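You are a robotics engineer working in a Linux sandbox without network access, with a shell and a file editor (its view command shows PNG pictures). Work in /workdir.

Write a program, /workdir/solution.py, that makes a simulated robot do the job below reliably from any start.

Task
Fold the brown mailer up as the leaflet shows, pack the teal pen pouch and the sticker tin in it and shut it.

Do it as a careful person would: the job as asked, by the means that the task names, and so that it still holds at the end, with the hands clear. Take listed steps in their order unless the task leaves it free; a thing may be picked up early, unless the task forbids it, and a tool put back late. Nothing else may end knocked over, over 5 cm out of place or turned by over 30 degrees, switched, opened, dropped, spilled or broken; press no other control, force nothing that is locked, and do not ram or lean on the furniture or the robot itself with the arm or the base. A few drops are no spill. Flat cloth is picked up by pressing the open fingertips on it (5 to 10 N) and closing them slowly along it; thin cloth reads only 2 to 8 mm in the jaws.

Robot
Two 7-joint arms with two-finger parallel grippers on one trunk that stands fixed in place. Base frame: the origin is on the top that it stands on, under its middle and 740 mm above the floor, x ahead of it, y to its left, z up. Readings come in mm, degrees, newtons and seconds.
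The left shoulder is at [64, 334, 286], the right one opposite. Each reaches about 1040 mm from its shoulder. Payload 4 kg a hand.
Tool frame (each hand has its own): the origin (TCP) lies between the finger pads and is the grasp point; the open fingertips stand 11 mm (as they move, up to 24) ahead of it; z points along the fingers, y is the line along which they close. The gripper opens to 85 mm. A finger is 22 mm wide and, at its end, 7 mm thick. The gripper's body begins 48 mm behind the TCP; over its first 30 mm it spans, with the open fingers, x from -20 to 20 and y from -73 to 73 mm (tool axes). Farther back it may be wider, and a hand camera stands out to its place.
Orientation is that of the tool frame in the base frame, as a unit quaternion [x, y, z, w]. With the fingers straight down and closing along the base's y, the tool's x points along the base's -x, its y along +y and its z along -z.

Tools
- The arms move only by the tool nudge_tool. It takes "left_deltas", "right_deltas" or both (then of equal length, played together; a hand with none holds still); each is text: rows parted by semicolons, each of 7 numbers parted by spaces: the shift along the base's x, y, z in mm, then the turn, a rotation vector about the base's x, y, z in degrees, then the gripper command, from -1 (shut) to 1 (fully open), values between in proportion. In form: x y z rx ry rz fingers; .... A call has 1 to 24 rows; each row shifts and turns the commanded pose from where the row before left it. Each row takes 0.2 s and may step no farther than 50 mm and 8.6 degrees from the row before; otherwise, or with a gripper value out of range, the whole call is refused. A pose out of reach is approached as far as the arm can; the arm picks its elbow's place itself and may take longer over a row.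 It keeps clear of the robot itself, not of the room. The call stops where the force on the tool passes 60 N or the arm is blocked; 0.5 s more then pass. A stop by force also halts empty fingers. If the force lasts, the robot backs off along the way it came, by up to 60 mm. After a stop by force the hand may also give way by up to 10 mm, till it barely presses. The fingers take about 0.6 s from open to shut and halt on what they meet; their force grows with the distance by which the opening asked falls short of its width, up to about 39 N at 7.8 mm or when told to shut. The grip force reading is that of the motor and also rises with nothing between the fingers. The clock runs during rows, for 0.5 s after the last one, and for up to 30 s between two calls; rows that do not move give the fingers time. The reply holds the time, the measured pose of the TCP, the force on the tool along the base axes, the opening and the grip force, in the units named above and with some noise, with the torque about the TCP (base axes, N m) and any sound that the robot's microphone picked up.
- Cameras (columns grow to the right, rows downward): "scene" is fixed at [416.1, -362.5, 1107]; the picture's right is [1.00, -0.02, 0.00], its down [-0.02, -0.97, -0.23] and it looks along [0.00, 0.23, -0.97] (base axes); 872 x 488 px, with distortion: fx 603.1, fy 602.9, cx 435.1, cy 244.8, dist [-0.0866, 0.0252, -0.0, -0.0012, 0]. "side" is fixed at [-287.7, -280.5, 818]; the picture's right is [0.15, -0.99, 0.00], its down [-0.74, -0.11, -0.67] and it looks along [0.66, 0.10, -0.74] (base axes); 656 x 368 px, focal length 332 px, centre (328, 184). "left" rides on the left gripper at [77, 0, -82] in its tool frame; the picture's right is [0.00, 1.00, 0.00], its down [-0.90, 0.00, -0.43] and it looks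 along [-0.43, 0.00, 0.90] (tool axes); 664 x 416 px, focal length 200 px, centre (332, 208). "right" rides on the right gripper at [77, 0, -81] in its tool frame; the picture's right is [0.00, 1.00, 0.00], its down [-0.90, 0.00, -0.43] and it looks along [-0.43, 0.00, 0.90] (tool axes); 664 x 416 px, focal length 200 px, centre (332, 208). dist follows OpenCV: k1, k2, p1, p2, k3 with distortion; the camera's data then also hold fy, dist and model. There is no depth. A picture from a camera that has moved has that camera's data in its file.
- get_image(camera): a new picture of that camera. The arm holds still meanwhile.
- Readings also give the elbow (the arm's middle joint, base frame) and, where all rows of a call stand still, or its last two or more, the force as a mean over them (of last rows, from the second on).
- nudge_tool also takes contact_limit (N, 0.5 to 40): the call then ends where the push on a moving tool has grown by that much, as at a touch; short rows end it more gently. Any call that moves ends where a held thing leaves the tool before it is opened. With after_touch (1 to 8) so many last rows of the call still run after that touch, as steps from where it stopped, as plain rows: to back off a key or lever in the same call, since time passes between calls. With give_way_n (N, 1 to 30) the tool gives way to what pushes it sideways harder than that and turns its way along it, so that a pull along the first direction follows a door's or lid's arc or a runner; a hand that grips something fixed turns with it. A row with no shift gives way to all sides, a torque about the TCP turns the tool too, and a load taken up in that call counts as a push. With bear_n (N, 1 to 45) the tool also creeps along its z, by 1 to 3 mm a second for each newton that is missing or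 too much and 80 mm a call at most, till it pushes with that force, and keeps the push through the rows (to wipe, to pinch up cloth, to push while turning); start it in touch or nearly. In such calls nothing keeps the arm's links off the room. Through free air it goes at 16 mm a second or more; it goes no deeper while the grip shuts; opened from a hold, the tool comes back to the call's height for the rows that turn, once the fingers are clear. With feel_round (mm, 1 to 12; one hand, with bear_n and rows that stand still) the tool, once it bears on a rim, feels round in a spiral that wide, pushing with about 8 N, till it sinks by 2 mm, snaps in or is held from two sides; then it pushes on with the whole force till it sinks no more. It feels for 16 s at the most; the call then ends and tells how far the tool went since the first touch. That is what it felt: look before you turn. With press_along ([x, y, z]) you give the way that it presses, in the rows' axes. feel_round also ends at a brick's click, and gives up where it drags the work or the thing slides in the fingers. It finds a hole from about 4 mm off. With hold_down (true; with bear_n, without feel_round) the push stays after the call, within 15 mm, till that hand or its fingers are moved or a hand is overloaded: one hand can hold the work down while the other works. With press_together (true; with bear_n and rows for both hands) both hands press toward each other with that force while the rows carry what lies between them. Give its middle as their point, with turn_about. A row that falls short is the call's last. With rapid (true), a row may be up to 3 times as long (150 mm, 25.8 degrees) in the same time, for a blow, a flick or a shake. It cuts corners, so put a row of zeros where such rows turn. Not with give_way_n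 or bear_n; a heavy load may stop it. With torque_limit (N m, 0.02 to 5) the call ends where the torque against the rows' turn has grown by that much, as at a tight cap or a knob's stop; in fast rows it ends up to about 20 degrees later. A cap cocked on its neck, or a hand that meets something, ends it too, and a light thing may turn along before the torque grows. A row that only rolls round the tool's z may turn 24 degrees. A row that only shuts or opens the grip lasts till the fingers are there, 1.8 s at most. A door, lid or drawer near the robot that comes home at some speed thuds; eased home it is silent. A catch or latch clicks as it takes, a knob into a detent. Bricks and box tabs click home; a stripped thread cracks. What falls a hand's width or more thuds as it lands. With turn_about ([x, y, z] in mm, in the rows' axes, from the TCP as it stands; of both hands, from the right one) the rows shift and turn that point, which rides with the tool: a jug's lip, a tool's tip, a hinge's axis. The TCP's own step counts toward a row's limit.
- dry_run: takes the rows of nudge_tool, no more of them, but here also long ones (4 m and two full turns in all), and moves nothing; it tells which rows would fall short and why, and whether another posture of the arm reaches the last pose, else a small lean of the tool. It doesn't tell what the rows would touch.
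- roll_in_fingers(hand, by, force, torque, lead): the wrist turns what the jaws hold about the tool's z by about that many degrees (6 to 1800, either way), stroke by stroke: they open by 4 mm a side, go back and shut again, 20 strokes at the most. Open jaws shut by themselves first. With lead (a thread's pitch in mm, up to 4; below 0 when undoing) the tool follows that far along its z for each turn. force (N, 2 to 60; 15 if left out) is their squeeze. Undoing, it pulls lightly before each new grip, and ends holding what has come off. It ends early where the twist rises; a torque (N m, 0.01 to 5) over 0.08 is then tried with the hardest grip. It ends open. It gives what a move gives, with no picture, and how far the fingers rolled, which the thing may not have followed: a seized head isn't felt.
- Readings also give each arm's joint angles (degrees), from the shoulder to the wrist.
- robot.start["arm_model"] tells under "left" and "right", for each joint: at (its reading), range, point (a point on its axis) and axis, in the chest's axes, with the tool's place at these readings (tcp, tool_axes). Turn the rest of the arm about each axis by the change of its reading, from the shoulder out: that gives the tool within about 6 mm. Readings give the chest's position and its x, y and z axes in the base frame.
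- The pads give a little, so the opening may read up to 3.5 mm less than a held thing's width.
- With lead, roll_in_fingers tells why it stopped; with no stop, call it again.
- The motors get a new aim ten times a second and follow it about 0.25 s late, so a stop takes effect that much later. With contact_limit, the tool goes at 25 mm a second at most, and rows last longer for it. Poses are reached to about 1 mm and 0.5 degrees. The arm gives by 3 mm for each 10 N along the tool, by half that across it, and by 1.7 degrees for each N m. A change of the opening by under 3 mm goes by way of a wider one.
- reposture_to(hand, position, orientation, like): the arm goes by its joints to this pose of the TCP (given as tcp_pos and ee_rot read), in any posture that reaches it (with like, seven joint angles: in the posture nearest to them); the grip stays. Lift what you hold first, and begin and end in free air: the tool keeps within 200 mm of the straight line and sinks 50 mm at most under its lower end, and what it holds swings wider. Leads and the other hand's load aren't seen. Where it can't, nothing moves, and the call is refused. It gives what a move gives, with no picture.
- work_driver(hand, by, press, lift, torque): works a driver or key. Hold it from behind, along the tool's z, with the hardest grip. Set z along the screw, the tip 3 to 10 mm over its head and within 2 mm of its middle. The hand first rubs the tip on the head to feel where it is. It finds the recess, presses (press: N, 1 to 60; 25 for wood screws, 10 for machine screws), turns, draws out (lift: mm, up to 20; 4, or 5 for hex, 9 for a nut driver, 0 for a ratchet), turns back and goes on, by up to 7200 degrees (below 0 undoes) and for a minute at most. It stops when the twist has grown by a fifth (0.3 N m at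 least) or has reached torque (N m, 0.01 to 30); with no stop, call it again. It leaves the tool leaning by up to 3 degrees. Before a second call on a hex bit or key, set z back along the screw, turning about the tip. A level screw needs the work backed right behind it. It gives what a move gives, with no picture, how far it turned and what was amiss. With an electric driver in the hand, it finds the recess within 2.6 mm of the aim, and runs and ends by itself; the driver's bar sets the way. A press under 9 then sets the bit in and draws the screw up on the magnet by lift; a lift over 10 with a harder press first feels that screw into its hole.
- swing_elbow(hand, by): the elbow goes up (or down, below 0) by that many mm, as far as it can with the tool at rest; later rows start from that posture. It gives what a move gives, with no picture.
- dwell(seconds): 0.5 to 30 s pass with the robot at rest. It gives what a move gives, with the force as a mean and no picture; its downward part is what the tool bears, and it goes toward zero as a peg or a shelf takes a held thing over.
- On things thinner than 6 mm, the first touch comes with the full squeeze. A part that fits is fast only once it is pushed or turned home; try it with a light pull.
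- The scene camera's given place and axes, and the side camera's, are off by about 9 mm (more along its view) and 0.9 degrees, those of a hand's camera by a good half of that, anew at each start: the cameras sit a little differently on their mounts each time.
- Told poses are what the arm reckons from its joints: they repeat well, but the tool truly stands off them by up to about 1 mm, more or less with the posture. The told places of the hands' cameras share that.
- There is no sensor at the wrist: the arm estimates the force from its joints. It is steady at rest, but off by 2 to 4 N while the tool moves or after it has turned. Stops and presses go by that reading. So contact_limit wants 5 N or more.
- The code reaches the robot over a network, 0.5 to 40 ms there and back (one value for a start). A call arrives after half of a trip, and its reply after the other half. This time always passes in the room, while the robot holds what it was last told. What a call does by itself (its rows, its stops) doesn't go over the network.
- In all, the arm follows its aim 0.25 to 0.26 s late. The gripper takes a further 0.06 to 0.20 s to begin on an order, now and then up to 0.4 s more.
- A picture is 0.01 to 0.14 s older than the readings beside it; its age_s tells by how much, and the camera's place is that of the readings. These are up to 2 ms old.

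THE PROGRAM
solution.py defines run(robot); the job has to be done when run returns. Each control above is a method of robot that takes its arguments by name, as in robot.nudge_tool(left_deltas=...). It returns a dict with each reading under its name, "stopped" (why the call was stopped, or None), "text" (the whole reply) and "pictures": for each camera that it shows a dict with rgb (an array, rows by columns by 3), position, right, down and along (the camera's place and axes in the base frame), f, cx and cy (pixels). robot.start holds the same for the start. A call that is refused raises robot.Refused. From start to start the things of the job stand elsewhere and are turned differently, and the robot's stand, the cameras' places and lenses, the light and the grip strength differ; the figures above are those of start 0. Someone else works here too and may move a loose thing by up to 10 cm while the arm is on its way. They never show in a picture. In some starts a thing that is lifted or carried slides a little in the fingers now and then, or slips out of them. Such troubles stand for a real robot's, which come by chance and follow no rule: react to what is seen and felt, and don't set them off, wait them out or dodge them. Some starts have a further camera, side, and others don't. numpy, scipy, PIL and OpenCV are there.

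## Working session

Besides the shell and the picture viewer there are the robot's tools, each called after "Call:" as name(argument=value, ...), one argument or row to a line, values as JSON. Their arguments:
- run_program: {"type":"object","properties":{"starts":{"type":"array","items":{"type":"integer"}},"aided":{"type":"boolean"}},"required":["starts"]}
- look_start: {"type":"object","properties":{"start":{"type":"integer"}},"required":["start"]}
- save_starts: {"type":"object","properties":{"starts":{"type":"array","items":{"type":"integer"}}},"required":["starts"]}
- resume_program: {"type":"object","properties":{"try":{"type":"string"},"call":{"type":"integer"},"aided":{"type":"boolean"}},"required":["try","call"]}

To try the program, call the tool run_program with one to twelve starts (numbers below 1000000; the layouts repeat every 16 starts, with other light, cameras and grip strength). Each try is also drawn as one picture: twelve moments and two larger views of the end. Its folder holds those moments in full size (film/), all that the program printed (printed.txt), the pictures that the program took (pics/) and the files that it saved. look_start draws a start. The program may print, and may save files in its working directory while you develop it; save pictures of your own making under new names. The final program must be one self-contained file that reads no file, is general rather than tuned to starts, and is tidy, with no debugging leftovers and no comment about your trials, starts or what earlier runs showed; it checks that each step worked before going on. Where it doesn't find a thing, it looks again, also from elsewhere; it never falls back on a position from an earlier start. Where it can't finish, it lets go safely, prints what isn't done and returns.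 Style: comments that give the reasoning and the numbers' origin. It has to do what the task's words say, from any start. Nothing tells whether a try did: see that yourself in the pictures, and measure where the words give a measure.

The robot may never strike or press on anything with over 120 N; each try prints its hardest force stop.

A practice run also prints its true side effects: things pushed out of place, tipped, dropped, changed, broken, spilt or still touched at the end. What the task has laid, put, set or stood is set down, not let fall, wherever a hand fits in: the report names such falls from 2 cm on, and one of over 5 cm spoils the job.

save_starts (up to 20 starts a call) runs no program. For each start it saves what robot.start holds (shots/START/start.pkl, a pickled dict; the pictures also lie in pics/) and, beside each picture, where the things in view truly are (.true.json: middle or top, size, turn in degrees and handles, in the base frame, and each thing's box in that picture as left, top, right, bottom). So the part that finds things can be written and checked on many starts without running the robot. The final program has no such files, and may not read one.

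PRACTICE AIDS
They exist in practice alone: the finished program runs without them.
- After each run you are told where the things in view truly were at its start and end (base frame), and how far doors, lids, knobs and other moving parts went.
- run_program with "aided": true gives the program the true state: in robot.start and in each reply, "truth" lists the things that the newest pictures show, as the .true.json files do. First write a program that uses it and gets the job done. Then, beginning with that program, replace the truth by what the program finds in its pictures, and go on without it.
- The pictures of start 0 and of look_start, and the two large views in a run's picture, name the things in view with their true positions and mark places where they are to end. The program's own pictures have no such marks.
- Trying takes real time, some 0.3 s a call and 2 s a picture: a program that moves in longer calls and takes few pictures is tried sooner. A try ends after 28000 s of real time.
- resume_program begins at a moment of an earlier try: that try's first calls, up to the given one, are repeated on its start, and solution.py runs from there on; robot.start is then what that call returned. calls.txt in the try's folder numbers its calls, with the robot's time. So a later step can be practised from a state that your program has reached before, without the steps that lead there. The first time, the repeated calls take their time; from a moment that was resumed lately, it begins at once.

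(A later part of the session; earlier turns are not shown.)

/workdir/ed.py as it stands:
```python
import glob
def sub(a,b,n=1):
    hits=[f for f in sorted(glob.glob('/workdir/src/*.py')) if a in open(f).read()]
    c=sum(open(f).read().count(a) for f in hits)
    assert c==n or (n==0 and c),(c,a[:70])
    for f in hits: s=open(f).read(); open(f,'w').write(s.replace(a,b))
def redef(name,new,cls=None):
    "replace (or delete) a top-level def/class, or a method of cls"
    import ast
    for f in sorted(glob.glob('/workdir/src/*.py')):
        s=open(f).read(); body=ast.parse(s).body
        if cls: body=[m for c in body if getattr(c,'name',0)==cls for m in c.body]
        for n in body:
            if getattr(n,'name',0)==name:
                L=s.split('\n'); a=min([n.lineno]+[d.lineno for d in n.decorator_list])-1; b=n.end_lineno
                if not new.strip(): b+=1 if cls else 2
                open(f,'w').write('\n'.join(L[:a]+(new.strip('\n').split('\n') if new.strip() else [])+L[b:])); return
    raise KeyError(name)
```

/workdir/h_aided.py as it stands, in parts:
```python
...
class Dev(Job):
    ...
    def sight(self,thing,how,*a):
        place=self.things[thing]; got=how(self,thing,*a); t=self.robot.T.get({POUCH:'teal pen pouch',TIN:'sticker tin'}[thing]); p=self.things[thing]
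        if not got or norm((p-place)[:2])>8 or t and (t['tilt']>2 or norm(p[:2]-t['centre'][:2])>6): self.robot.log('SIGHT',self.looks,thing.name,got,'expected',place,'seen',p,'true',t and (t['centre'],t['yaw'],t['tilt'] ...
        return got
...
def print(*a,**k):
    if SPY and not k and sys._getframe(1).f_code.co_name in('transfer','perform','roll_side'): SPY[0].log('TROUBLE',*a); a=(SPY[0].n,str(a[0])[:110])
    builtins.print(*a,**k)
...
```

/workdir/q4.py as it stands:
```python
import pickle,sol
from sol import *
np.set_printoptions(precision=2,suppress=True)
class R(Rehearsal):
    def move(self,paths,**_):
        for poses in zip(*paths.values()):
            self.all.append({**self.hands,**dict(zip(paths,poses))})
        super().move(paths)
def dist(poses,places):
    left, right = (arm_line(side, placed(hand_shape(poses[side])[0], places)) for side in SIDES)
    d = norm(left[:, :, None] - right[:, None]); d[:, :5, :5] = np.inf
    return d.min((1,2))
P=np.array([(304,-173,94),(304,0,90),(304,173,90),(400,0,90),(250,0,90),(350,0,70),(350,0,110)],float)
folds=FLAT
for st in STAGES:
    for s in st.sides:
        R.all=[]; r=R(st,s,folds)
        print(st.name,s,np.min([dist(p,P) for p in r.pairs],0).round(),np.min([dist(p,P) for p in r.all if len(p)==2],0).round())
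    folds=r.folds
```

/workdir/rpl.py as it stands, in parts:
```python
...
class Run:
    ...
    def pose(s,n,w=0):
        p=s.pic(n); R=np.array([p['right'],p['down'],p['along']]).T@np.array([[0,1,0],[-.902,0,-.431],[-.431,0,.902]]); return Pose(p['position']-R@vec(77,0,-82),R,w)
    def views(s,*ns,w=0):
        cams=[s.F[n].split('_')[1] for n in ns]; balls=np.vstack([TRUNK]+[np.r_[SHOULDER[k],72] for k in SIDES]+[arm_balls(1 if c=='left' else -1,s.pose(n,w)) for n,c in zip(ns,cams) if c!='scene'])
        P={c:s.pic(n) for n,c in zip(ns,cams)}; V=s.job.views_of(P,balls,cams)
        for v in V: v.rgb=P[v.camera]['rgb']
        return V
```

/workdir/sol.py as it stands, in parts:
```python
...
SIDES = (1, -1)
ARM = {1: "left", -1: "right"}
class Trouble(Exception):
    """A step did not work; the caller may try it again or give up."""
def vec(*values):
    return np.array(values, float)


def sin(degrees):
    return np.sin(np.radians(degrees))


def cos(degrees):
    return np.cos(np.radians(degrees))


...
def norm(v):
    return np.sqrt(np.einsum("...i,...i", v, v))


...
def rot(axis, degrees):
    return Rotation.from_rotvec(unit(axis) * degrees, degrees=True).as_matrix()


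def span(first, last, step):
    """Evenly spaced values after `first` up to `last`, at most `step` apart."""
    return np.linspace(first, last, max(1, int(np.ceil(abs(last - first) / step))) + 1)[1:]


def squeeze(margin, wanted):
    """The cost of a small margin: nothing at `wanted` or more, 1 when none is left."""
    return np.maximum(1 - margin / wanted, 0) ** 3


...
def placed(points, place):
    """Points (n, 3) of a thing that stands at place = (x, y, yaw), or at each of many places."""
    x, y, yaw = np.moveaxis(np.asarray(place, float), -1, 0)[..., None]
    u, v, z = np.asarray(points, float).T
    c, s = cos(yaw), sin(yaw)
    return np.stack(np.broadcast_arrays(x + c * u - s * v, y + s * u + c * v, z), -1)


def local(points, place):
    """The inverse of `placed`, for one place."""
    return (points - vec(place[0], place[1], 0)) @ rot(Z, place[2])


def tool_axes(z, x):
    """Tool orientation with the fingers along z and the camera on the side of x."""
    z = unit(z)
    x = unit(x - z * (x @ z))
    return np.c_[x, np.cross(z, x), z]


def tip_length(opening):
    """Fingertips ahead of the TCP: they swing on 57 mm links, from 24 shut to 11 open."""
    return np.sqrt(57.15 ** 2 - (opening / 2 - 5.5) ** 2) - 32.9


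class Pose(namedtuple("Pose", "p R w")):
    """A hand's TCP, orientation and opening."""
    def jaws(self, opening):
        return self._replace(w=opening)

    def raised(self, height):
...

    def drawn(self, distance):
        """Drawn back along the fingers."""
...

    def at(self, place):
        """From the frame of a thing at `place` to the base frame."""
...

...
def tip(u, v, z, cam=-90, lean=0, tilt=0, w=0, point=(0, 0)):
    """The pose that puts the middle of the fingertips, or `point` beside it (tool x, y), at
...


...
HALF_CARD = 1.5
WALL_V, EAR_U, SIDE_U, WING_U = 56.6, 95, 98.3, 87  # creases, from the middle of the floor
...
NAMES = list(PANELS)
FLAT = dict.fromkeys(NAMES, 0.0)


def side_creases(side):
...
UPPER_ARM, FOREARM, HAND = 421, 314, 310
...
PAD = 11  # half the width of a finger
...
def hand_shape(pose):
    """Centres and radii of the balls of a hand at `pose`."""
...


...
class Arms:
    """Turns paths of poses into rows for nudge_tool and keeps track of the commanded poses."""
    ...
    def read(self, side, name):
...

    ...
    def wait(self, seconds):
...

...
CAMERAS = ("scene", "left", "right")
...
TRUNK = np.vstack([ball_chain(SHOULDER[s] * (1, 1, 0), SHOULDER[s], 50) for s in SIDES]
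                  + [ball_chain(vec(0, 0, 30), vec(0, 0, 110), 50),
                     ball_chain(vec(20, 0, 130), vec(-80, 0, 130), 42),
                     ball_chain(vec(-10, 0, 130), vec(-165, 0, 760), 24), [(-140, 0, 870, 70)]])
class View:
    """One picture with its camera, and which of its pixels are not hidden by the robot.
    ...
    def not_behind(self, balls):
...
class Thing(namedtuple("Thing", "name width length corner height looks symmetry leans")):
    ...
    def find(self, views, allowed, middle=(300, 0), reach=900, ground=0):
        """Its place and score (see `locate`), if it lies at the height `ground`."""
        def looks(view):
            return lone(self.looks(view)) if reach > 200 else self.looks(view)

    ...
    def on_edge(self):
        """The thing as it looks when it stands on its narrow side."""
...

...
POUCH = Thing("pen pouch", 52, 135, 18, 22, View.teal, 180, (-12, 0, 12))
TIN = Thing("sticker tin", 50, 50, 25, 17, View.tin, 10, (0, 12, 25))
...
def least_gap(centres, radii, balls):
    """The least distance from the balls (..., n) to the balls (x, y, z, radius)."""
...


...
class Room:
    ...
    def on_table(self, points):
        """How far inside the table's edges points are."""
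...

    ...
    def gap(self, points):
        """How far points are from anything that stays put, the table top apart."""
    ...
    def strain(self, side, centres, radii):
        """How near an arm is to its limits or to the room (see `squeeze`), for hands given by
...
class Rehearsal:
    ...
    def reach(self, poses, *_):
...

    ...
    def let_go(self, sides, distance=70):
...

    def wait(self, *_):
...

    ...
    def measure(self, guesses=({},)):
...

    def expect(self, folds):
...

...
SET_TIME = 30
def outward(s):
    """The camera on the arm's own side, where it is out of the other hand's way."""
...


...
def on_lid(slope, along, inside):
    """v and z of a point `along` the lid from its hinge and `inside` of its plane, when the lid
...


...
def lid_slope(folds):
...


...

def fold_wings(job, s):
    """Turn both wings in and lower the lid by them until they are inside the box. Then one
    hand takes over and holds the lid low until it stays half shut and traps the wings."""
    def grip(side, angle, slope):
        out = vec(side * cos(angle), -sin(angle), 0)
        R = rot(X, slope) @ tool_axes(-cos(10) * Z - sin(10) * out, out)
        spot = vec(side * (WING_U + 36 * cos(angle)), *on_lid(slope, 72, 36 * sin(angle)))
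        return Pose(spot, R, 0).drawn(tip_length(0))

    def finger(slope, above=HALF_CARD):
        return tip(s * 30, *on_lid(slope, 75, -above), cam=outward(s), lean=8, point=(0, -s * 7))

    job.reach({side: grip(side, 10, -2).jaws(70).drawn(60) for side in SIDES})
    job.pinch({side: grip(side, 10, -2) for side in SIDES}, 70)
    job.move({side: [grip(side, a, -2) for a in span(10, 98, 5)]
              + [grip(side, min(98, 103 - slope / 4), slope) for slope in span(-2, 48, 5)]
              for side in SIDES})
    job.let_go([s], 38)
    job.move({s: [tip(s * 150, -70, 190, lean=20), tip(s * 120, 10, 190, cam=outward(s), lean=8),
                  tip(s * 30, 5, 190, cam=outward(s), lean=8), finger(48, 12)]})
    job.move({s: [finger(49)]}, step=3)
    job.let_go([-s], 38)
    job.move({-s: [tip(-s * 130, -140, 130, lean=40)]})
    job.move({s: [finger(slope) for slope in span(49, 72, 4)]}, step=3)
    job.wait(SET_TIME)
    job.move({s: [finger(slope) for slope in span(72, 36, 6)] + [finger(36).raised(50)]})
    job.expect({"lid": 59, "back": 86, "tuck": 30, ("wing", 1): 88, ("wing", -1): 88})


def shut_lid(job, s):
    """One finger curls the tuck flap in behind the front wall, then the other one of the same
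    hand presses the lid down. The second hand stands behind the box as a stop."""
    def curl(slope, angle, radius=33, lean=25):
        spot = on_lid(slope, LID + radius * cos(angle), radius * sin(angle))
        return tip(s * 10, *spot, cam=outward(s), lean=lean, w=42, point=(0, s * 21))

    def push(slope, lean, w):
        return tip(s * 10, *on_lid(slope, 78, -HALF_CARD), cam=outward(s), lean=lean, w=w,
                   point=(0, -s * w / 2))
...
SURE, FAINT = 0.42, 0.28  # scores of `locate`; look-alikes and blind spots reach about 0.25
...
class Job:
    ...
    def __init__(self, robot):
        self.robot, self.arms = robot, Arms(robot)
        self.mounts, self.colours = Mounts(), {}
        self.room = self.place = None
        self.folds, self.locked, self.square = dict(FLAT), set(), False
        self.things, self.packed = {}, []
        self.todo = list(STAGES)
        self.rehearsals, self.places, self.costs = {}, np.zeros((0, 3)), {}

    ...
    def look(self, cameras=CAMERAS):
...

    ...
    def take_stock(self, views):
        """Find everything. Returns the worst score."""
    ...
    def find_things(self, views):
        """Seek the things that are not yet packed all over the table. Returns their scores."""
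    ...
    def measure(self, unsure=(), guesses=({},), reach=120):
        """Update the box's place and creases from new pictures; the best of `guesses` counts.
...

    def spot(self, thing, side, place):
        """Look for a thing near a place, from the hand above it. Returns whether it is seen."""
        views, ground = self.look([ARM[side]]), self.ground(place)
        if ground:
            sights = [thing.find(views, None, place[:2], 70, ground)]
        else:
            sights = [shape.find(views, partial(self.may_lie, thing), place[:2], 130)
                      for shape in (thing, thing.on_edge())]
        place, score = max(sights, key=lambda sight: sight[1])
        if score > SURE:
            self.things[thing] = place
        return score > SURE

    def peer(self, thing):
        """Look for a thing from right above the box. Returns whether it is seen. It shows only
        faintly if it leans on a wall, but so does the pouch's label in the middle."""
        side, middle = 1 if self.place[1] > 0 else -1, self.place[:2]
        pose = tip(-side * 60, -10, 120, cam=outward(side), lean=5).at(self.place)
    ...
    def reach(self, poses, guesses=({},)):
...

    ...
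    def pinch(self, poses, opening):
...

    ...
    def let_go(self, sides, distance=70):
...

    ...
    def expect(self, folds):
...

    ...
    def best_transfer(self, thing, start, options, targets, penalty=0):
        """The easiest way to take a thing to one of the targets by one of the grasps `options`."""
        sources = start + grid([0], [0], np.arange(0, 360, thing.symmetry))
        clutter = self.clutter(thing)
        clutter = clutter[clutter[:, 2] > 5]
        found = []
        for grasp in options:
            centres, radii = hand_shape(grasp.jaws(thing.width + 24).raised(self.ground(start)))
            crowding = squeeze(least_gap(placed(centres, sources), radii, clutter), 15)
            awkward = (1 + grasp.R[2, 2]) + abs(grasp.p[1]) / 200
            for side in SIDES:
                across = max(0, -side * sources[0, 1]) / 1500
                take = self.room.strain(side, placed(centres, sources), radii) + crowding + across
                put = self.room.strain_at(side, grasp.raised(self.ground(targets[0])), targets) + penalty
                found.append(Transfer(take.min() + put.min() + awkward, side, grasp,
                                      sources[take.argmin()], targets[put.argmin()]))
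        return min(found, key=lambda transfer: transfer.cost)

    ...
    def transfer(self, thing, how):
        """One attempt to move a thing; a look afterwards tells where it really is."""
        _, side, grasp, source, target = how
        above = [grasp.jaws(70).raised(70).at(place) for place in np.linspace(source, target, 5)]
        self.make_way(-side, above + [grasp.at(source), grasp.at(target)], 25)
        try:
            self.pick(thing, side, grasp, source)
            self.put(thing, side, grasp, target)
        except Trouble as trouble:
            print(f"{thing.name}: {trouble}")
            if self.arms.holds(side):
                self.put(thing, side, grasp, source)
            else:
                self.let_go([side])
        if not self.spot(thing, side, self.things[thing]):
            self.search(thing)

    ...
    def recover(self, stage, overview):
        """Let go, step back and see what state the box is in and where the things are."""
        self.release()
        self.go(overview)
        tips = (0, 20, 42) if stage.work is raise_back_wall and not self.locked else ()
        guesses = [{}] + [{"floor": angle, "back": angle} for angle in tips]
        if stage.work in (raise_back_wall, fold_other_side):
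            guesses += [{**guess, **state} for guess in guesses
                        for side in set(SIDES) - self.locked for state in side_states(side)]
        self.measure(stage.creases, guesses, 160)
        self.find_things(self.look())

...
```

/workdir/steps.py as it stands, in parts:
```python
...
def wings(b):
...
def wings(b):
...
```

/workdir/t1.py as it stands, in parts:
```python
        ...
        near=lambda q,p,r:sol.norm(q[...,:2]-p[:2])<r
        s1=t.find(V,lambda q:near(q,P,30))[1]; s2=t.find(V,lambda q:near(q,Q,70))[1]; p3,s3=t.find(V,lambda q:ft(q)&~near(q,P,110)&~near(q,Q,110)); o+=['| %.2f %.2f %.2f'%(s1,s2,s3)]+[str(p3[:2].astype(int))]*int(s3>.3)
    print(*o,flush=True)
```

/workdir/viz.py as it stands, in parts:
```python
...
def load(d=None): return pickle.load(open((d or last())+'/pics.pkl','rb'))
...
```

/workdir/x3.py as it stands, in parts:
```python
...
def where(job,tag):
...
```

```bash
cd /workdir && awk '{printf "%s:%s:%s ", $1,$2,substr($4,1,3)}' runs/083_start814/calls.txt | tail -c 2600; echo; ls runs/083_start814 runs/083_start814/film; ls runs/068_start603 | head -5; grep -n -i "SIGHT\|TROUBLE" runs/068_start603/log.txt runs/062_start507/log.txt | cut -c1-220
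```

```text
669.2:get 414:675.2:nud 415:678.0:nud 416:678.1:get 417:678.1:get 418:678.1:get 419:683.2:nud 420:684.3:rep 421:685.4:rep 422:686.4:rep 423:687.5:rep 424:688.6:rep 425:688.6:get 426:690.0:nud 427:690.0:get 428:691.4:nud 429:693.0:nud 430:693.9:nud 431:698.0:nud 432:698.0:get 433:698.0:get 434:698.1:get 435:700.9:nud 436:701.8:nud 437:703.7:nud 438:703.7:get 439:703.7:get 440:703.8:get 441:703.8:get 442:704.1:get 443:704.1:get 444:704.1:get 445:708.9:nud 446:713.8:nud 447:713.9:get 448:713.9:get 449:713.9:get 450:715.2:nud 451:716.3:nud 452:717.0:nud 453:717.9:nud 454:719.2:nud 455:724.6:nud 456:725.3:nud 457:726.4:nud 458:727.3:nud 459:728.6:nud 460:729.5:nud 461:729.5:get 462:729.5:get 463:729.5:get 464:732.3:rep 465:733.4:rep 466:734.5:rep 467:737.4:nud 468:740.4:nud 469:740.5:get 470:740.5:get 471:740.5:get 472:742.1:nud 473:743.2:nud 474:747.0:nud 475:748.0:nud 476:749.2:nud 477:749.2:get 478:749.2:get 479:749.2:get 480:755.5:nud 481:759.3:rep 482:763.6:nud 483:764.8:rep 484:765.9:rep 485:765.9:get 486:765.9:get 487:765.9:get 488:767.2:nud 489:768.5:nud 490:770.2:rep 491:771.9:rep 492:773.0:nud 493:774.7:rep 494:775.9:rep 495:777.5:rep 496:778.9:rep 497:784.2:nud 498:785.1:nud 499:786.4:nud 500:787.1:nud 501:791.6:nud 502:792.5:nud 503:793.6:nud 504:794.5:nud 505:800.4:nud 506:805.0:nud 507:805.1:get 508:805.1:get 509:805.1:get 510:815.2:get 511:815.2:get 512:815.2:get 513:821.6:nud 514:824.6:rep 515:826.3:rep 516:831.2:nud 517:832.4:rep 518:833.5:rep 519:833.5:get 520:833.5:get 521:833.5:get 522:837.7:nud 523:839.0:nud 524:840.1:nud 525:841.0:nud 526:846.7:nud 527:851.9:nud 528:852.0:get 529:852.0:get 530:852.0:get 531:860.2:get 532:860.2:get 533:860.2:get 534:866.4:nud 535:869.4:rep 536:873.9:nud 537:875.1:rep 538:876.2:rep 539:876.2:get 540:876.2:get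 541:876.2:get 542:880.1:nud 543:881.6:nud 544:882.7:nud 545:883.6:nud 546:889.1:nud 547:892.0:rep 548:893.2:rep 549:897.5:nud 550:898.6:rep 551:900.3:rep 552:901.4:rep 553:903.3:rep 554:903.3:get 555:903.3:get 556:903.3:get 557:911.4:get 558:911.4:get 559:911.4:get 560:917.6:nud 561:921.0:rep 562:922.6:rep 563:923.8:rep 564:927.1:nud 565:928.4:rep 566:929.5:rep 567:930.7:rep 568:931.8:rep 569:934.1:nud 570:934.1:get 571:934.2:get 572:934.2:get 573:938.6:nud 574:940.1:nud 575:941.2:nud 576:942.2:nud 577:947.9:nud 578:951.0:rep 579:952.1:rep 580:953.2:rep 581:956.9:nud 582:957.0:get 583:957.0:get 584:957.0:get 585:966.0:get 586:966.0:get 587:966.0:get 588:972.4:nud 589:978.4:nud 590:979.7:rep 591:980.8:rep 592:980.8:get 593:980.8:get 594:980.8:get 595:985.3:nud 596:987.0:nud 597:988.1:nud 598:989.1:nud 
runs/083_start814:
calls.txt
film
film.png
pics
printed.txt
solution.py

runs/083_start814/film:
00_0s.png
01_94s.png
02_233s.png
03_347s.png
04_537s.png
05_611s.png
06_698s.png
07_749s.png
08_833s.png
09_876s.png
10_957s.png
11_989s.png
calls.txt
film
film.png
joints.txt
log.txt
runs/068_start603/log.txt:240:TROUBLE pen pouch: it does not sit well in the fingers
runs/068_start603/log.txt:243:SIGHT 31 pen pouch True expected [ 226. -510.  131.] seen [ 206. -475.  114.] true ([207.0, -475.0, 26.0], 117.0, 90)
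runs/068_start603/log.txt:247:SIGHT 33 pen pouch True expected [ 206. -475.  114.] seen [ 214. -475.  117.] true ([207.0, -475.0, 26.0], 117.0, 90)
runs/068_start603/log.txt:253:TROUBLE pen pouch: it stood on its edge
runs/068_start603/log.txt:278:TROUBLE pen pouch: it slipped out of the fingers
runs/068_start603/log.txt:281:SIGHT 40 pen pouch False expected [ 326. -536.    0.] seen [ 326. -536.    0.] true ([285.0, -306.0, 11.0], -57.0, 0)
runs/068_start603/log.txt:287:SIGHT 42 pen pouch None expected [ 326. -536.    0.] seen [ 288. -303.  124.] true ([285.0, -306.0, 11.0], -57.0, 0)
runs/068_start603/log.txt:309:TROUBLE pen pouch: left hand out of reach, approached as far as the arm can: row 2 (row 2: joint 4 at its end (1 is at the shoulder); short by 31.0 mm and 0.0 degrees)
runs/068_start603/log.txt:318:TROUBLE pen pouch: left hand out of reach, approached as far as the arm can: row 3 (row 3: joint 4 at its end (1 is at the shoulder); short by 22.0 mm and 0.0 degrees)
runs/068_start603/log.txt:321:TROUBLE pack the pen pouch: left hand out of reach, approached as far as the arm can: row 1 (row 1: joint 4 at its end (1 is at the shoulder); short by 30.0 mm and 0.0 degrees)
runs/068_start603/log.txt:352:TROUBLE pen pouch: left hand out of reach, approached as far as the arm can: row 5 (row 5: joint 4 at its end (1 is at the shoulder); short by 20.0 mm and 0.0 degrees)
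runs/068_start603/log.txt:366:TROUBLE pen pouch: left hand out of reach, approached as far as the arm can: row 5 (row 5: joint 4 at its end (1 is at the shoulder); short by 27.0 mm and 0.0 degrees)
runs/068_start603/log.txt:384:TROUBLE pen pouch: left hand out of reach, approached as far as the arm can: row 2 (row 2: joint 4 at its end (1 is at the shoulder); short by 41.0 mm and 1.0 degrees)
runs/068_start603/log.txt:398:TROUBLE pen pouch: left hand out of reach, approached as far as the arm can: row 5 (row 5: joint 4 at its end (1 is at the shoulder); short by 24.0 mm and 0.0 degrees)
runs/068_start603/log.txt:412:TROUBLE pen pouch: left hand out of reach, approached as far as the arm can: row 5 (row 5: joint 4 at its end (1 is at the shoulder); short by 22.0 mm and 0.0 degrees)
runs/068_start603/log.txt:426:TROUBLE pen pouch: left hand out of reach, approached as far as the arm can: row 5 (row 5: joint 4 at its end (1 is at the shoulder); short by 23.0 mm and 0.0 degrees)
runs/068_start603/log.txt:440:TROUBLE pen pouch: left hand out of reach, approached as far as the arm can: row 5 (row 5: joint 4 at its end (1 is at the shoulder); short by 20.0 mm and 0.0 degrees)
runs/068_start603/log.txt:454:TROUBLE pen pouch: left hand out of reach, approached as far as the arm can: row 5 (row 5: joint 4 at its end (1 is at the shoulder); short by 24.0 mm and 0.0 degrees)
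runs/068_start603/log.txt:468:TROUBLE pen pouch: left hand out of reach, approached as far as the arm can: row 5 (row 5: joint 4 at its end (1 is at the shoulder); short by 18.0 mm and 0.0 degrees)
runs/068_start603/log.txt:482:TROUBLE pen pouch: left hand out of reach, approached as far as the arm can: row 5 (row 5: joint 4 at its end (1 is at the shoulder); short by 23.0 mm and 0.0 degrees)
runs/068_start603/log.txt:498:TROUBLE pack the pen pouch: the box does not look as it should
runs/068_start603/log.txt:504:TROUBLE pack the pen pouch: the box does not look as it should
runs/068_start603/log.txt:510:TROUBLE pack the pen pouch: the box does not look as it should
runs/068_start603/log.txt:519:    raise Trouble(f"could not {stage.name}")
runs/068_start603/log.txt:520:<run_path>.Trouble: could not pack the pen pouch
runs/062_start507/log.txt:8:SIGHT 4 pen pouch False expected [ 212. -549.  133.] seen [ 212. -549.  133.] true ([198.0, -541.0, 26.0], 130.0, 90)
runs/062_start507/log.txt:9:SIGHT 4 pen pouch None expected [ 198. -541.  130.] seen [ 212. -549.  133.] true ([198.0, -541.0, 26.0], 130.0, 90)
runs/062_start507/log.txt:19:SIGHT 6 pen pouch True expected [ 212. -549.  133.] seen [ 209. -536.  130.] true ([198.0, -541.0, 26.0], 130.0, 90)
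runs/062_start507/log.txt:53:TROUBLE pen pouch: it stood on its edge
runs/062_start507/log.txt:69:SIGHT 7 pen pouch True expected [ 185.2 -507.7  310. ] seen [ 183.2 -515.7  130. ] true ([178.0, -517.0, 11.0], 130.0, 180)
runs/062_start507/log.txt:86:SIGHT 9 pen pouch True expected [ 183.2 -515.7  130. ] seen [ 189.2 -509.7  130. ] true ([178.0, -517.0, 11.0], 130.0, 180)
runs/062_start507/log.txt:96:SIGHT 10 pen pouch True expected [ 220. -610.   60.] seen [ 220. -608.   59.] true ([231.0, -617.0, 11.0], -121.0, 180)
runs/062_start507/log.txt:100:SIGHT 12 pen pouch True expected [ 220. -608.   59.] seen [ 223. -609.   59.] true ([231.0, -617.0, 11.0], -121.0, 180)
runs/062_start507/log.txt:119:SIGHT 14 pen pouch True expected [ 313.9 -141.5  189.6] seen [ 310.9 -139.5   10. ] true ([310.0, -131.0, 14.0], 9.0, 180)
runs/062_start507/log.txt:129:SIGHT 18 sticker tin True expected [143. 161.   0.] seen [146. 171.   0.] true ([145.0, 171.0, 9.0], 133.0, 0)
```

```bash
cd /workdir && awk '{printf "%s:%s:%s ", $1,$2,substr($4,1,3)}' runs/083_start808/calls.txt | head -c 1900; echo; cat pics.py
```

```text
1:1.2:nud 2:9.4:rep 3:19.2:rep 4:19.2:get 5:19.3:get 6:19.3:get 7:39.2:nud 8:47.5:nud 9:51.9:nud 10:52.9:rep 11:53.9:rep 12:55.6:rep 13:56.5:rep 14:57.3:nud 15:57.4:get 16:58.5:nud 17:59.5:rep 18:61.1:rep 19:61.9:rep 20:63.1:rep 21:64.1:nud 22:65.2:nud 23:67.3:nud 24:67.3:get 25:70.5:nud 26:73.8:rep 27:74.7:rep 28:75.9:rep 29:77.0:rep 30:78.0:rep 31:79.1:rep 32:80.2:rep 33:81.2:rep 34:82.3:rep 35:83.5:rep 36:86.5:nud 37:87.4:nud 38:91.7:nud 39:92.7:nud 40:100.1:nud 41:101.4:rep 42:102.2:rep 43:103.5:rep 44:104.5:rep 45:105.6:rep 46:106.7:rep 47:107.7:rep 48:108.8:rep 49:109.9:rep 50:110.9:rep 51:112.1:rep 52:113.0:nud 53:113.9:nud 54:115.5:nud 55:115.5:get 56:118.7:nud 57:123.0:nud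 58:123.9:nud 59:132.1:nud 60:133.1:nud 61:135.7:rep 62:137.1:rep 63:138.0:rep 64:139.2:rep 65:140.2:rep 66:141.3:rep 67:142.3:rep 68:143.4:rep 69:144.5:rep 70:145.6:rep 71:146.6:rep 72:147.7:rep 73:148.7:rep 74:151.5:nud 75:152.4:nud 76:153.5:nud 77:155.3:nud 78:155.3:get 79:158.4:nud 80:162.8:nud 81:163.7:nud 82:168.1:nud 83:169.0:nud 84:171.3:nud 85:174.0:nud 86:175.0:nud 87:175.9:nud 88:176.6:nud 89:177.6:nud 90:178.4:nud 91:184.1:nud 92:192.0:nud 93:193.4:rep 94:195.2:rep 95:197.4:rep 96:199.1:rep 97:200.3:rep 98:200.3:get 99:200.4:get 100:200.4:get 101:201.5:get 102:201.6:get 103:201.6:get 104:205.8:nud 105:215.3:nud 106:220.3:nud 107:220.4:get 108:221.9:nud 109:221.9:get 110:223.4:nud 111:225.0:nud 112:226.0:nud 113:237.4:nud 114:242.7:nud 115:243.7:nud 116:244.9:nud 117:245.8:nud 118:247.7:nud 119:247.7:get 120:254.0:nud 121:259.1:nud 122:259.2:get 123:259.2:get 124:259.3:get 125:260.7:nud 126:262.4:nud 127:263.6:nud 128:265.1:nud 129:267.8:nud 130:269.2:nud 131:269.2:get 132:269.2:get 133:269.3:get 134:270.6:nud 135:272.1:nud 136:275.7:nud 137:278.8:nud 138:309.3:dwe 139:311.3:nud 140:312.6:nud 141:312.6:get 142:312.7:get 143:312.7:get 144:320.4:nud 145:320.5:get 146:322.0:nud 147:3
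"pics.py RUN_startS name... : montage of a run's own pictures"
import sys,cv2,numpy as np
d='runs/'+sys.argv[1]+'/pics/'; ims=[]
import os; C=[l.split()[0] for l in open(d+'../calls.txt') if 'get_image' in l]; F=sorted((f for f in os.listdir(d) if f.endswith('png') and f[:3]!='000'),key=lambda f:int(f.split('_')[0]))
for n in sys.argv[2:]:
    n,*box=n.split(':'); im=cv2.imread(d+F[C.index(n)])
    if box: x,y,w=map(int,box); im=im[y:y+w*5//8,x:x+w]
    im=cv2.resize(im,(560,350),interpolation=cv2.INTER_AREA); cv2.putText(im,n,(5,20),0,.6,(0,0,255),2); ims.append(im)
while len(ims)%3 and len(ims)>3: ims.append(0*ims[0])
cv2.imwrite('v/a.png',np.vstack([np.hstack(ims[i:i+3]) for i in range(0,len(ims),3)]))
```

```bash
cd /workdir && python3 pics.py 083_start808 4 15 24 55 98 107 && cat > q3.py <<'E'
from rpl import *
r=Run('083_start808'); j=r.job; print(j.take_stock(r.views(4,5,6)),j.things.values(),j.room.leaflet,j.room.edges,j.place)
for n in (15,24,55,78,107,109): print(n,r.F[n],r.pose(n).p,r.pose(n).R[:,2].round(2)*100,r.pose(n).drawn(HAND).p)
print(j.find_things(r.views(101,102,103)),j.things.values())
E
python3 q3.py
```

```text
0.54242676 dict_values([array([ 155., -302.,    9.]), array([213., 347.,  -7.])]) [-220.  -60.  104.] [(array([1., 0.]), np.float64(344.0), np.False_), (array([0., 1.]), np.float64(704.0), np.True_), (array([-1.,  0.]), np.float64(512.0), np.True_), (array([-0., -1.]), np.float64(576.0), np.False_)] [200.8  80.1 115.9]
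15 022_left [ 149.6 -265.4  110.9] [  4. -26. -96.] [ 138.1 -184.1  409.7]
24 035_left [ 146.6 -247.2  178.5] [  4. -26. -96.] [ 135.3 -165.9  477.3]
55 074_left [ 150.  -242.7  193. ] [  4. -26. -96.] [ 138.9 -162.4  492.1]
78 103_left [ 149.5 -242.4  190.5] [  4. -26. -97.] [ 136.9 -163.2  489.9]
107 137_left [ 145.9 -262.8   99.2] [  8. -49. -87.] [ 120.2 -110.3  367.7]
109 139_left [ 148.2 -259.1   49. ] [  8. -49. -87.] [ 124.7 -106.4  317.7]
{Thing(name='pen pouch', width=52, length=135, corner=18, height=22, looks=<function View.teal at 0x7f262ca3b1a0>, symmetry=180, leans=(-12, 0, 12)): np.float32(0.66246337), Thing(name='sticker tin', width=50, length=50, corner=25, height=17, looks=<function View.tin at 0x7f262ca3b240>, symmetry=10, leans=(0, 12, 25)): np.float32(0.690602)} dict_values([array([ 155., -302.,    9.]), array([213., 347.,  -7.])])
```

View /workdir/v/a.png

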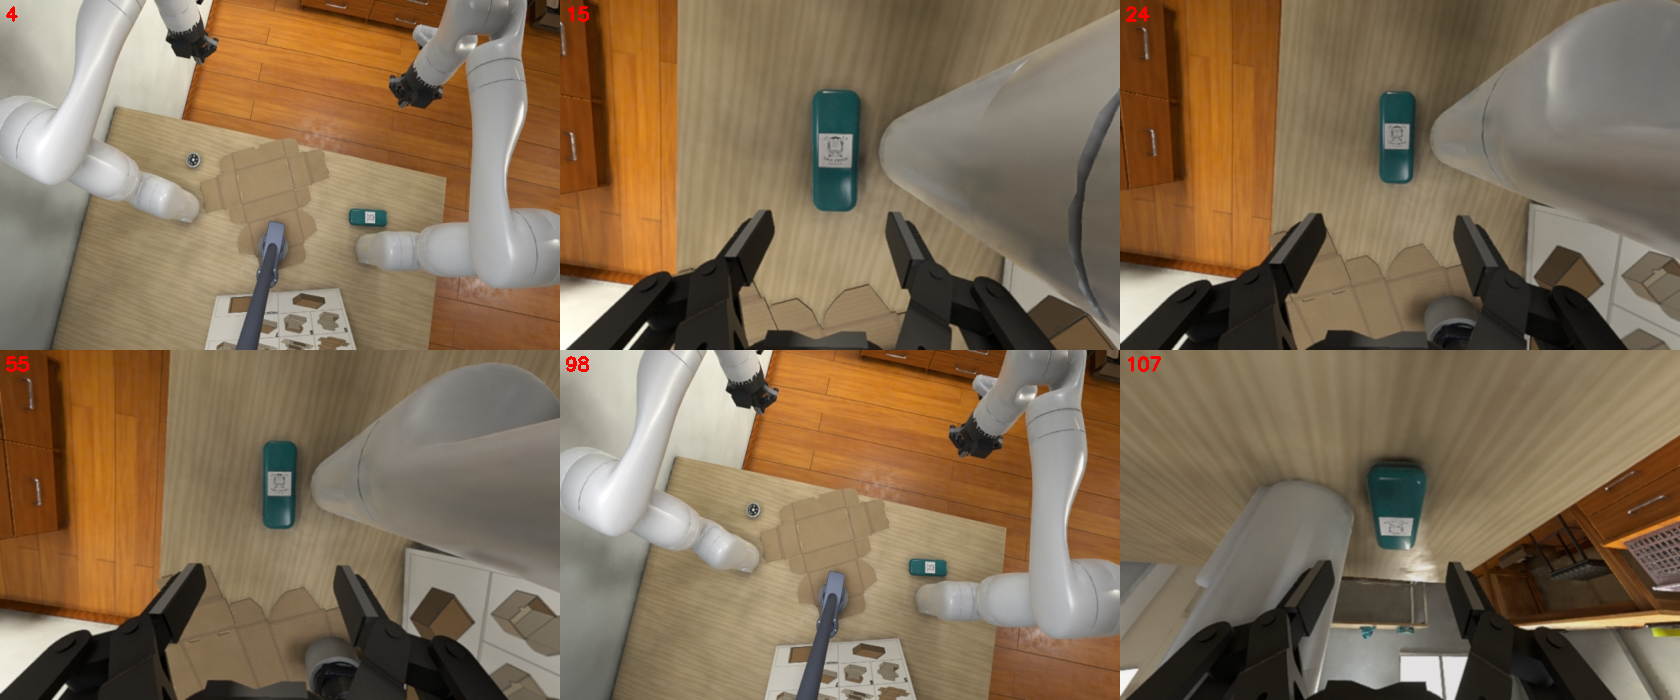

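```bash
cd /workdir && cat > q5.py <<'E'
import pickle,glob,types,sys
from sol import *
np.set_printoptions(precision=1,suppress=True)
out=[]
for f in sorted(glob.glob('runs/06[0-9]*/look*.pkl')+glob.glob('runs/07*/look*.pkl')):
    L=pickle.load(open(f,'rb'))
    if not L['by'].endswith('spot'): continue
    A=Arms.__new__(Arms); A.reply=L['reply']; A.aim={s:A.pose(s) for s in SIDES}
    for thing,n in ((POUCH,'teal pen pouch'),(TIN,'sticker tin')):
        t=L['T'].get(n)
        if not t or (abs(local(np.array(t['centre']),L['place'])[:2])<(100,60)).all(): continue
        s=min(SIDES,key=lambda s:norm(A.pose(s).p-t['centre']))
        if norm((A.pose(s).p-t['centre'])[:2])>70 or ARM[s] not in L['pictures']: continue
        p=dict(L['pictures'][ARM[s]]); p['rgb']=cv2.imdecode(p['rgb'],1)
        v=View(ARM[s],p,np.vstack([TRUNK,*map(A.balls,SIDES)]),L['colours'][ARM[s]]); v.error=L['errors'].reshape(-1,6)[CAMERAS.index(ARM[s])]
        (a,sa),(b,sb)=[sh.find([v],None,np.array(t['centre'][:2]),50) for sh in (thing,thing.on_edge())]
        out.append((sb-sa,f[5:],n[-5:],t['tilt'],int(A.pose(s).p[2]),'%.2f %.2f'%(sa,sb),int(norm(a[:2]-t['centre'][:2])),int(norm(b[:2]-t['centre'][:2]))))
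out.sort(reverse=True); print(len(out))
for o in out[:14]+[o for o in out[14:] if 45<o[3]<135]: print('%.2f'%o[0],*o[1:])
E
timeout 550 python3 q5.py
```

```text
247
0.26 062_start507/look06.pkl pouch 90 98 0.25 0.51 16 12
0.22 068_start603/look31.pkl pouch 90 108 0.27 0.48 12 1
0.21 068_start603/look33.pkl pouch 90 100 0.28 0.48 12 7
0.02 060_start406/look02.pkl r tin 0 97 0.48 0.50 0 19
-0.01 068_start614/look02.pkl r tin 0 100 0.49 0.48 2 19
-0.04 066_start305/look43.pkl pouch 36 120 0.39 0.35 8 19
-0.10 078_start719/look06.pkl pouch 0 50 0.45 0.36 7 53
-0.10 060_start404/look04.pkl r tin 0 96 0.62 0.51 10 15
-0.10 076_start603/look22.pkl r tin 180 99 0.62 0.52 1 13
-0.12 068_start611/look36.pkl r tin 0 101 0.62 0.49 1 14
-0.13 068_start610/look02.pkl r tin 0 100 0.63 0.50 1 2
-0.13 063_start498/look05.pkl r tin 180 101 0.57 0.44 2 12
-0.13 060_start404/look07.pkl pouch 0 114 0.46 0.33 5 26
-0.13 060_start404/look04.pkl pouch 0 114 0.46 0.32 5 26
```

```bash
cd /workdir && cp -r src src083 && cat > e.py <<'E'
from ed import *
redef('spot','''
    def spot(self, thing, side, place):
        """Look for a thing near a place, from the hand above it. Returns whether it is seen. The
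        robot may hide part of a thing on the table, so there a faint sight confirms the place."""
        views, ground = self.look([ARM[side]]), self.ground(place)
        if ground:
            found, score = thing.find(views, None, place[:2], 70, ground)
        else:
            flat, upright = (shape.find(views, partial(self.may_lie, thing), place[:2], 130)
                             for shape in (thing, thing.on_edge()))
            # The narrow shape also fits the rim of a flat thing, so it has to win clearly.
            found, score = upright if upright[1] > flat[1] + 0.1 else flat
        seen = score > (SURE if ground or norm((found - place)[:2]) > 8 else FAINT)
        if seen:
            self.things[thing] = found
        return seen
''',cls='Job')
redef('lone','''
def lone(view, looks):
    """Things are small patches of their colour; the robot, the leaflet and the walls are large.
    The trunk is cut out first, or a thing at its foot would merge with it."""
    patches, _ = ndimage.label((looks > 0) & (view.not_behind(TRUNK) > 0.5))
    return looks * np.where(np.bincount(patches.ravel())[patches] < 4000, 1, 0.4)
''')
sub("return lone(self.looks(view)) if","return lone(view, self.looks(view)) if")
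sub("""        self.things, self.packed = {}, []
""","""        self.things, self.packed, self.unreached = {}, [], []
""")
sub("""            crowding = squeeze(least_gap(placed(centres, sources), radii, clutter), 15)
""","""            hands = placed(centres, sources)
            crowding = squeeze(least_gap(hands, radii, clutter), 15)
            crowding += sum(squeeze(norm(hands - hand).max(-1), 150) for hand in self.unreached)
""")
sub("take = self.room.strain(side, placed(centres, sources), radii) + crowding + across","take = self.room.strain(side, hands, radii) + crowding + across")
sub("""            print(f"{thing.name}: {trouble}")
""","""            print(f"{thing.name}: {trouble}")
            if "out of reach" in str(trouble):  # next time, another grasp is preferred
                self.unreached.append(hand_shape(grasp.jaws(thing.width + 24).at(source))[0])
""")
redef('fold_wings','''
def fold_wings(job, s):
    """Turn both wings in and lower the lid by them until they are inside the box. Then one
    hand takes over and holds the lid low until it stays half shut and traps the wings."""
    def grip(side, angle, slope, radius=36):
        angle = min(angle, 103 - slope / 4)
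        out = vec(side * cos(angle), -sin(angle), 0)
        R = rot(X, slope) @ tool_axes(-cos(10) * Z - sin(10) * out, out)
        spot = vec(side * (WING_U + radius * cos(angle)), *on_lid(slope, 72, radius * sin(angle)))
        return Pose(spot, R, 0).drawn(tip_length(0))

    def finger(slope, above=HALF_CARD):
        """The wrist tilts away from the other forearm, which lies over the box."""
        return tip(s * 41, *on_lid(slope, 75, -above), cam=outward(s), lean=8, tilt=s * 10,
                   point=(PAD, -s * 7))

    # A broken-off attempt leaves the wings under the tuck flap; the hands then come from the front.
    first = max(-2, lid_slope(job.folds))
    start = {side: max(10, job.folds["wing", side]) for side in SIDES}
    ready = {side: grip(side, angle, first, 30 + 0.6 * angle).jaws(70) for side, angle in start.items()}
    job.reach({side: pose.drawn(60) for side, pose in ready.items()})
    job.move({side: [pose] for side, pose in ready.items()})
    job.pinch({side: grip(side, start[side], first) for side in SIDES}, 70)
    job.move({side: [grip(side, a, first) for a in np.linspace(start[side], 98, 19)[1:]]
              + [grip(side, 98, slope) for slope in span(first, 48, 5)] for side in SIDES})
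    if not all(map(job.pinches, SIDES)):
        raise Trouble("a wing slipped out of the fingers")
    job.let_go([s], 38)
    job.move({s: [tip(s * 150, -70, 190, lean=20), tip(s * 120, 10, 190, cam=outward(s), lean=8),
                  finger(48).raised(74), finger(48, 12)]})
    job.move({s: [finger(49)]}, step=3)
    job.let_go([-s], 38)
    job.move({-s: [tip(-s * 130, -140, 130, lean=40)]})
    job.move({s: [finger(slope) for slope in span(49, 72, 4)]}, step=3)
    job.wait(SET_TIME)
    job.move({s: [finger(slope) for slope in span(72, 36, 6)] + [finger(36).raised(50)]})
    job.expect({"lid": 59, "back": 86, "tuck": 30, **dict.fromkeys(WINGS, 88)})
''')
sub("""FLAT = dict.fromkeys(NAMES, 0.0)
""","""FLAT = dict.fromkeys(NAMES, 0.0)
WINGS = (("wing", 1), ("wing", -1))
""")
sub("""        self.measure(stage.creases, guesses, 160)
""","""        unsure = stage.creases
        if stage.work is fold_wings:
            guesses += [{"lid": lid, **dict.fromkeys(WINGS, 80)} for lid in (25, 55)]
            unsure += WINGS
        self.measure(unsure, guesses, 160)
""")
E
python3 e.py && ./mk && python3 q4.py | grep wings; cat stock.py; python3 -c "
from sol import *; print(on_lid(48,75,-1.5))"
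```

```text
fold the wings in 1 [241. 308. 339. 284. 318. 336. 241.] [175. 193. 176. 192. 193. 181. 181.]
fold the wings in -1 [346. 308. 250. 284. 318. 241. 336.] [175. 193. 176. 192. 193. 181. 181.]
"offline survey check: python3 stock.py run start..."
from data import *
import sys,solution as S
from PIL import Image
def start_views(d,col):
    V=[]
    lay=int(d.split('start')[1])%16
    st=pickle.load(open(f'/workdir/shots/{lay}/start.pkl','rb')); a=arms_of(st); balls=np.vstack([sol.TRUNK,a.balls(1),a.balls(-1)])
    for c in sol.CAMERAS:
        p=json.load(open(f'{d}/pics/000_{c}.json')); p['rgb']=np.array(Image.open(f'{d}/pics/000_{c}.png').convert('RGB')); V.append(sol.View(c,p,balls,col[c]))
    return V
run=sys.argv[1]
for st in sys.argv[2:] or [d.split('start')[1] for d in sorted(glob.glob(f'runs/{run}_*'))]:
    d=glob.glob(f'/workdir/runs/*{run}_start{st}')[0]
    V=fresh_views(run,st); V+=start_views(d,{v.camera:v.table_colour for v in V}); T=truth(int(st))
    place,s0=sol.find_blank(V); m=sol.Mounts(); m.aim_scene(V,place); place,_=sol.fit_box(V,place,sol.FLAT,(),m,(8,6,4,3,2,1.4,1,1)); room=sol.Room(V)
    ft=lambda p:(room.on_table(p)>0)&(room.gap(p+10*sol.Z)>35)
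    o=[st,*["%.2f"%np.divide(*np.add(sol.agreement([v],place,sol.FLAT),1e-9)) for v in V[:3]],'blank %.2f'%s0,place-start_truth(int(st))]
    for n,t in (('pouch',sol.POUCH),('tin',sol.TIN)):
        p,s=t.find(V,ft); _,s2=t.find(V,lambda q:ft(q)&(sol.norm(q[...,:2]-p[:2])>110)); o+=[n,'%.2f/%.2f'%(s,s2),(p-T[n])[:2] if n in T else '?']
    print(*o,'leaf',room.leaflet-T['leaflet'] if 'leaflet' in T else room.leaflet,flush=True)
(np.float64(5.267833998733721), np.float64(115.69951271513045))
```

```bash
cd /workdir && for f in runs/06*/log.txt runs/07*/log.txt; do grep -B1 -m1 "fold_wings>let_go" $f | head -1 | grep -o " w[0-9]*" | tr -d '\n'; echo; done | sort | uniq -c; (timeout 500 python3 stock.py 060 > /tmp/s1 2>&1 & timeout 500 python3 stock.py 068 > /tmp/s2 2>&1; wait; cat /tmp/s1 /tmp/s2 | sed 's/ .*pouch/ pouch/; s/leaf.*//' ); cat > q3.py <<'E'
from rpl import *
r=Run('083_start806'); j=r.job; print(j.take_stock(r.views(4,5,6)),j.things.values(),j.room.leaflet)
V=[]
for ns in ((26,27,28),(31,32,33),(36,37,38)):
    V+=r.views(*ns); print(TIN.find(V,partial(j.may_lie,TIN)))
for n in (140,):
    V=r.views(n,w=74); print(n,r.pose(n).p,r.pose(n).R[:,2],[s.find(V,partial(j.may_lie,TIN),(80,234),130) for s in (TIN,TIN.on_edge())])
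E
python3 q3.py
```

```text
     18 
     18  w3 w3
400 pouch 0.70/0.17 [7. 1.] tin 0.74/0.44 [3. 1.] 
402 pouch 0.71/0.15 [0. 3.] tin 0.50/0.46 [636.  22.] 
403 pouch 0.75/0.17 [-1.  5.] tin 0.70/0.49 [0. 2.] 
404 pouch 0.76/0.17 [3. 4.] tin 0.73/0.49 [-1. -2.] 
406 pouch 0.72/0.17 [3. 2.] tin 0.70/0.50 [ 0. -1.] 
407 pouch 0.74/0.25 [2. 5.] tin 0.64/0.51 [1. 1.] 
408 pouch 0.70/0.16 [0. 5.] tin 0.73/0.47 [0. 1.] 
409 pouch 0.65/0.20 [1. 4.] tin 0.70/0.43 [0. 1.] 
411 pouch 0.73/0.19 [1. 4.] tin 0.71/0.46 [0. 0.] 
414 pouch 0.67/0.15 [-2. -2.] tin 0.64/0.35 [ 0. -2.] 
600 pouch 0.73/0.19 [2. 4.] tin 0.76/0.40 [5. 1.] 
602 pouch 0.77/0.20 [2. 2.] tin 0.64/0.54 [0. 2.] 
603 pouch 0.70/0.18 [2. 4.] tin 0.70/0.45 [3. 2.] 
604 pouch 0.74/0.19 [1. 3.] tin 0.71/0.52 [-1.  2.] 
607 pouch 0.75/0.17 [2. 2.] tin 0.68/0.49 [-4.  0.] 
610 pouch 0.68/0.19 [-3.  1.] tin 0.65/0.33 [0. 1.] 
611 pouch 0.67/0.18 [3. 1.] tin 0.71/0.28 [-4.  1.] 
612 pouch 0.66/0.19 [3. 5.] tin 0.73/0.45 [0. 0.] 
613 pouch 0.73/0.21 [-2.  2.] tin 0.71/0.46 [-1.  1.] 
614 pouch 0.70/0.21 [2. 1.] tin 0.74/0.51 [-1.  0.] 
0.6101339 dict_values([array([ 198., -340.,   75.]), array([ 78., 230.,  -7.])]) [-220.  -28.   76.]
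(array([ 76., 248.,  -7.]), np.float32(0.57514787))
(array([ 76., 247.,  -7.]), np.float32(0.6427556))
(array([ 76., 248.,  -7.]), np.float32(0.64567286))
140 [ 84.4 204.  100.8] [-0.1  0.5 -0.9] [(array([ 76., 247.,   2.]), np.float32(0.3069102)), (array([ 91., 225., 147.]), np.float32(0.31895512))]
```

```bash
cd /workdir && python3 - <<'E'
s=open('stock.py').read()
a=s.index("    for n,t in (('pouch'")
s=s[:a]+'''    ft=lambda p:(room.on_table(p)>0)&(room.gap(p+10*sol.Z)>20)&(abs(sol.local(p,T['pouch'])[...,:2])>(40,80)).any(-1)
    o=[st]; new=sol.lone; t=sol.TIN
    def old(view,looks):
        patches,_=sol.ndimage.label(looks>0); return looks*np.where(np.bincount(patches.ravel())[patches]<4000,1,.4)
    for sol.lone in (old,new):
        p,s=t.find(V,ft); q,s2=t.find(V,lambda q:ft(q)&(sol.norm(q[...,:2]-p[:2])>110)); o+=['%.2f/%.2f'%(s,s2),(p-T['tin'])[:2],q[:2]]
    print(*o,flush=True)
'''
open('stock.py','w').write(s)
E
(timeout 500 python3 stock.py 060 > /tmp/s1 2>&1 & timeout 500 python3 stock.py 068 > /tmp/s2 2>&1; wait; cat /tmp/s1 /tmp/s2); ./fk "0 14 6 30" "2 8 718 3"
```

```text
400 0.74/0.17 [3. 1.] [  -5. -347.] 0.74/0.29 [3. 1.] [-32.  76.]
402 0.46/0.18 [-1.  1.] [-16. 366.] 0.46/0.23 [-1.  1.] [-267. -196.]
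403 0.70/0.16 [0. 2.] [-180. -588.] 0.70/0.17 [0. 2.] [-53. 418.]
404 0.74/0.16 [-1. -2.] [-160. -585.] 0.73/0.16 [-1. -2.] [-162. -587.]
406 0.71/0.14 [ 0. -1.] [-168. -611.] 0.70/0.14 [ 0. -1.] [-168. -611.]
407 0.64/0.20 [1. 1.] [-38.  77.] 0.64/0.27 [1. 1.] [-29. -66.]
408 0.73/0.15 [0. 1.] [-94. 540.] 0.73/0.15 [0. 1.] [-94. 540.]
409 0.70/0.19 [0. 1.] [ -24. -384.] 0.70/0.18 [0. 1.] [ -54. -517.]
411 0.71/0.13 [0. 0.] [-147.  -19.] 0.71/0.13 [0. 0.] [-147.  -19.]
414 0.50/0.19 [ 0. -2.] [107. 282.] 0.64/0.19 [ 0. -2.] [107. 282.]
600 0.76/0.13 [5. 1.] [-177.  610.] 0.76/0.16 [5. 1.] [-47. 422.]
602 0.64/0.17 [0. 2.] [-37. -69.] 0.64/0.26 [0. 2.] [-36. -70.]
603 0.70/0.17 [3. 2.] [ -48. -213.] 0.70/0.23 [3. 2.] [-121.  -10.]
604 0.71/0.17 [-1.  2.] [-188.  615.] 0.71/0.17 [-1.  2.] [-192.  615.]
607 0.68/0.19 [-4.  0.] [-116.  563.] 0.68/0.19 [-4.  0.] [-116.  563.]
610 0.65/0.17 [0. 1.] [-162.  140.] 0.65/0.30 [0. 1.] [-132.  -30.]
611 0.72/0.19 [-4.  1.] [ -49. -413.] 0.71/0.22 [-4.  1.] [-38.  68.]
612 0.73/0.19 [0. 0.] [-377.  451.] 0.73/0.19 [0. 0.] [-377.  451.]
613 0.71/0.17 [-1.  1.] [-137. -565.] 0.71/0.27 [-1.  1.] [-272. -156.]
614 0.74/0.15 [-1.  0.] [-206. -626.] 0.74/0.22 [-1.  0.] [-31.  64.]

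 0 S S T0.4 T0.1 T0.1 S 579 {travel 32, 'dev': (1.0,)}
 14 T0.7 S S S S T0.1 T0.0 S 694 {travel 74, 'dev': (1.1,), slide 7, sweep 6, lock_side 3, go_to 15, fold_wings 3, 'strain perform>fold_wings': (1.7, 1, [367, -57, 156], 'gap-6')}
 6 T1.1 S S S S T0.3 T0.2 T0.0 S 678 {travel 45, 'dev': (0.9,), go_to 20}
 30 T0.7 S S S S T0.1 T0.0 S 672 {travel 70, 'dev': (1.1,), slide 7, sweep 4, lock_side 2, go_to 3, fold_wings 2, 'strain perform>fold_wings': (1.3, 1, [367, -57, 156], 'gap-3')}
 2 T0.9 S S T0.0 S T0.0 596 {travel 44, 'dev': (1.1,), go_to 7, 'strain perform>prepare>slide': (1.1, -1, [148, -73, 22], 'gap-1')}
 8 T1.7 T1.0 T0.5 S S S S T0.0 T0.0 S 675 {'strain pick>travel>go_to': (2.1, 1, [147, -265, 100], 'straight7 roll-6'), 'strain transfer>transfer>pick': (2.1, 1, [147, -265, 100], 'straight7 roll-6'), 'strain put>travel>go_to': (2.1, 1, [152, -216, 42], 'roll-8'), travel 15, 'dev': (0.9,), go_to 16}
 718 T0.7 S S S S S T0.1 T0.0 S 662 {travel 51, 'dev': (1.1,), slide 6, lock_side 2, go_to 4, fold_wings 3, 'strain perform>fold_wings': (1.5, 1, [367, -52, 156], 'gap-4')}
 3 T0.3 S S T0.0 T0.3 582 {travel 33, 'dev': (1.1,), lock_side 6}
```

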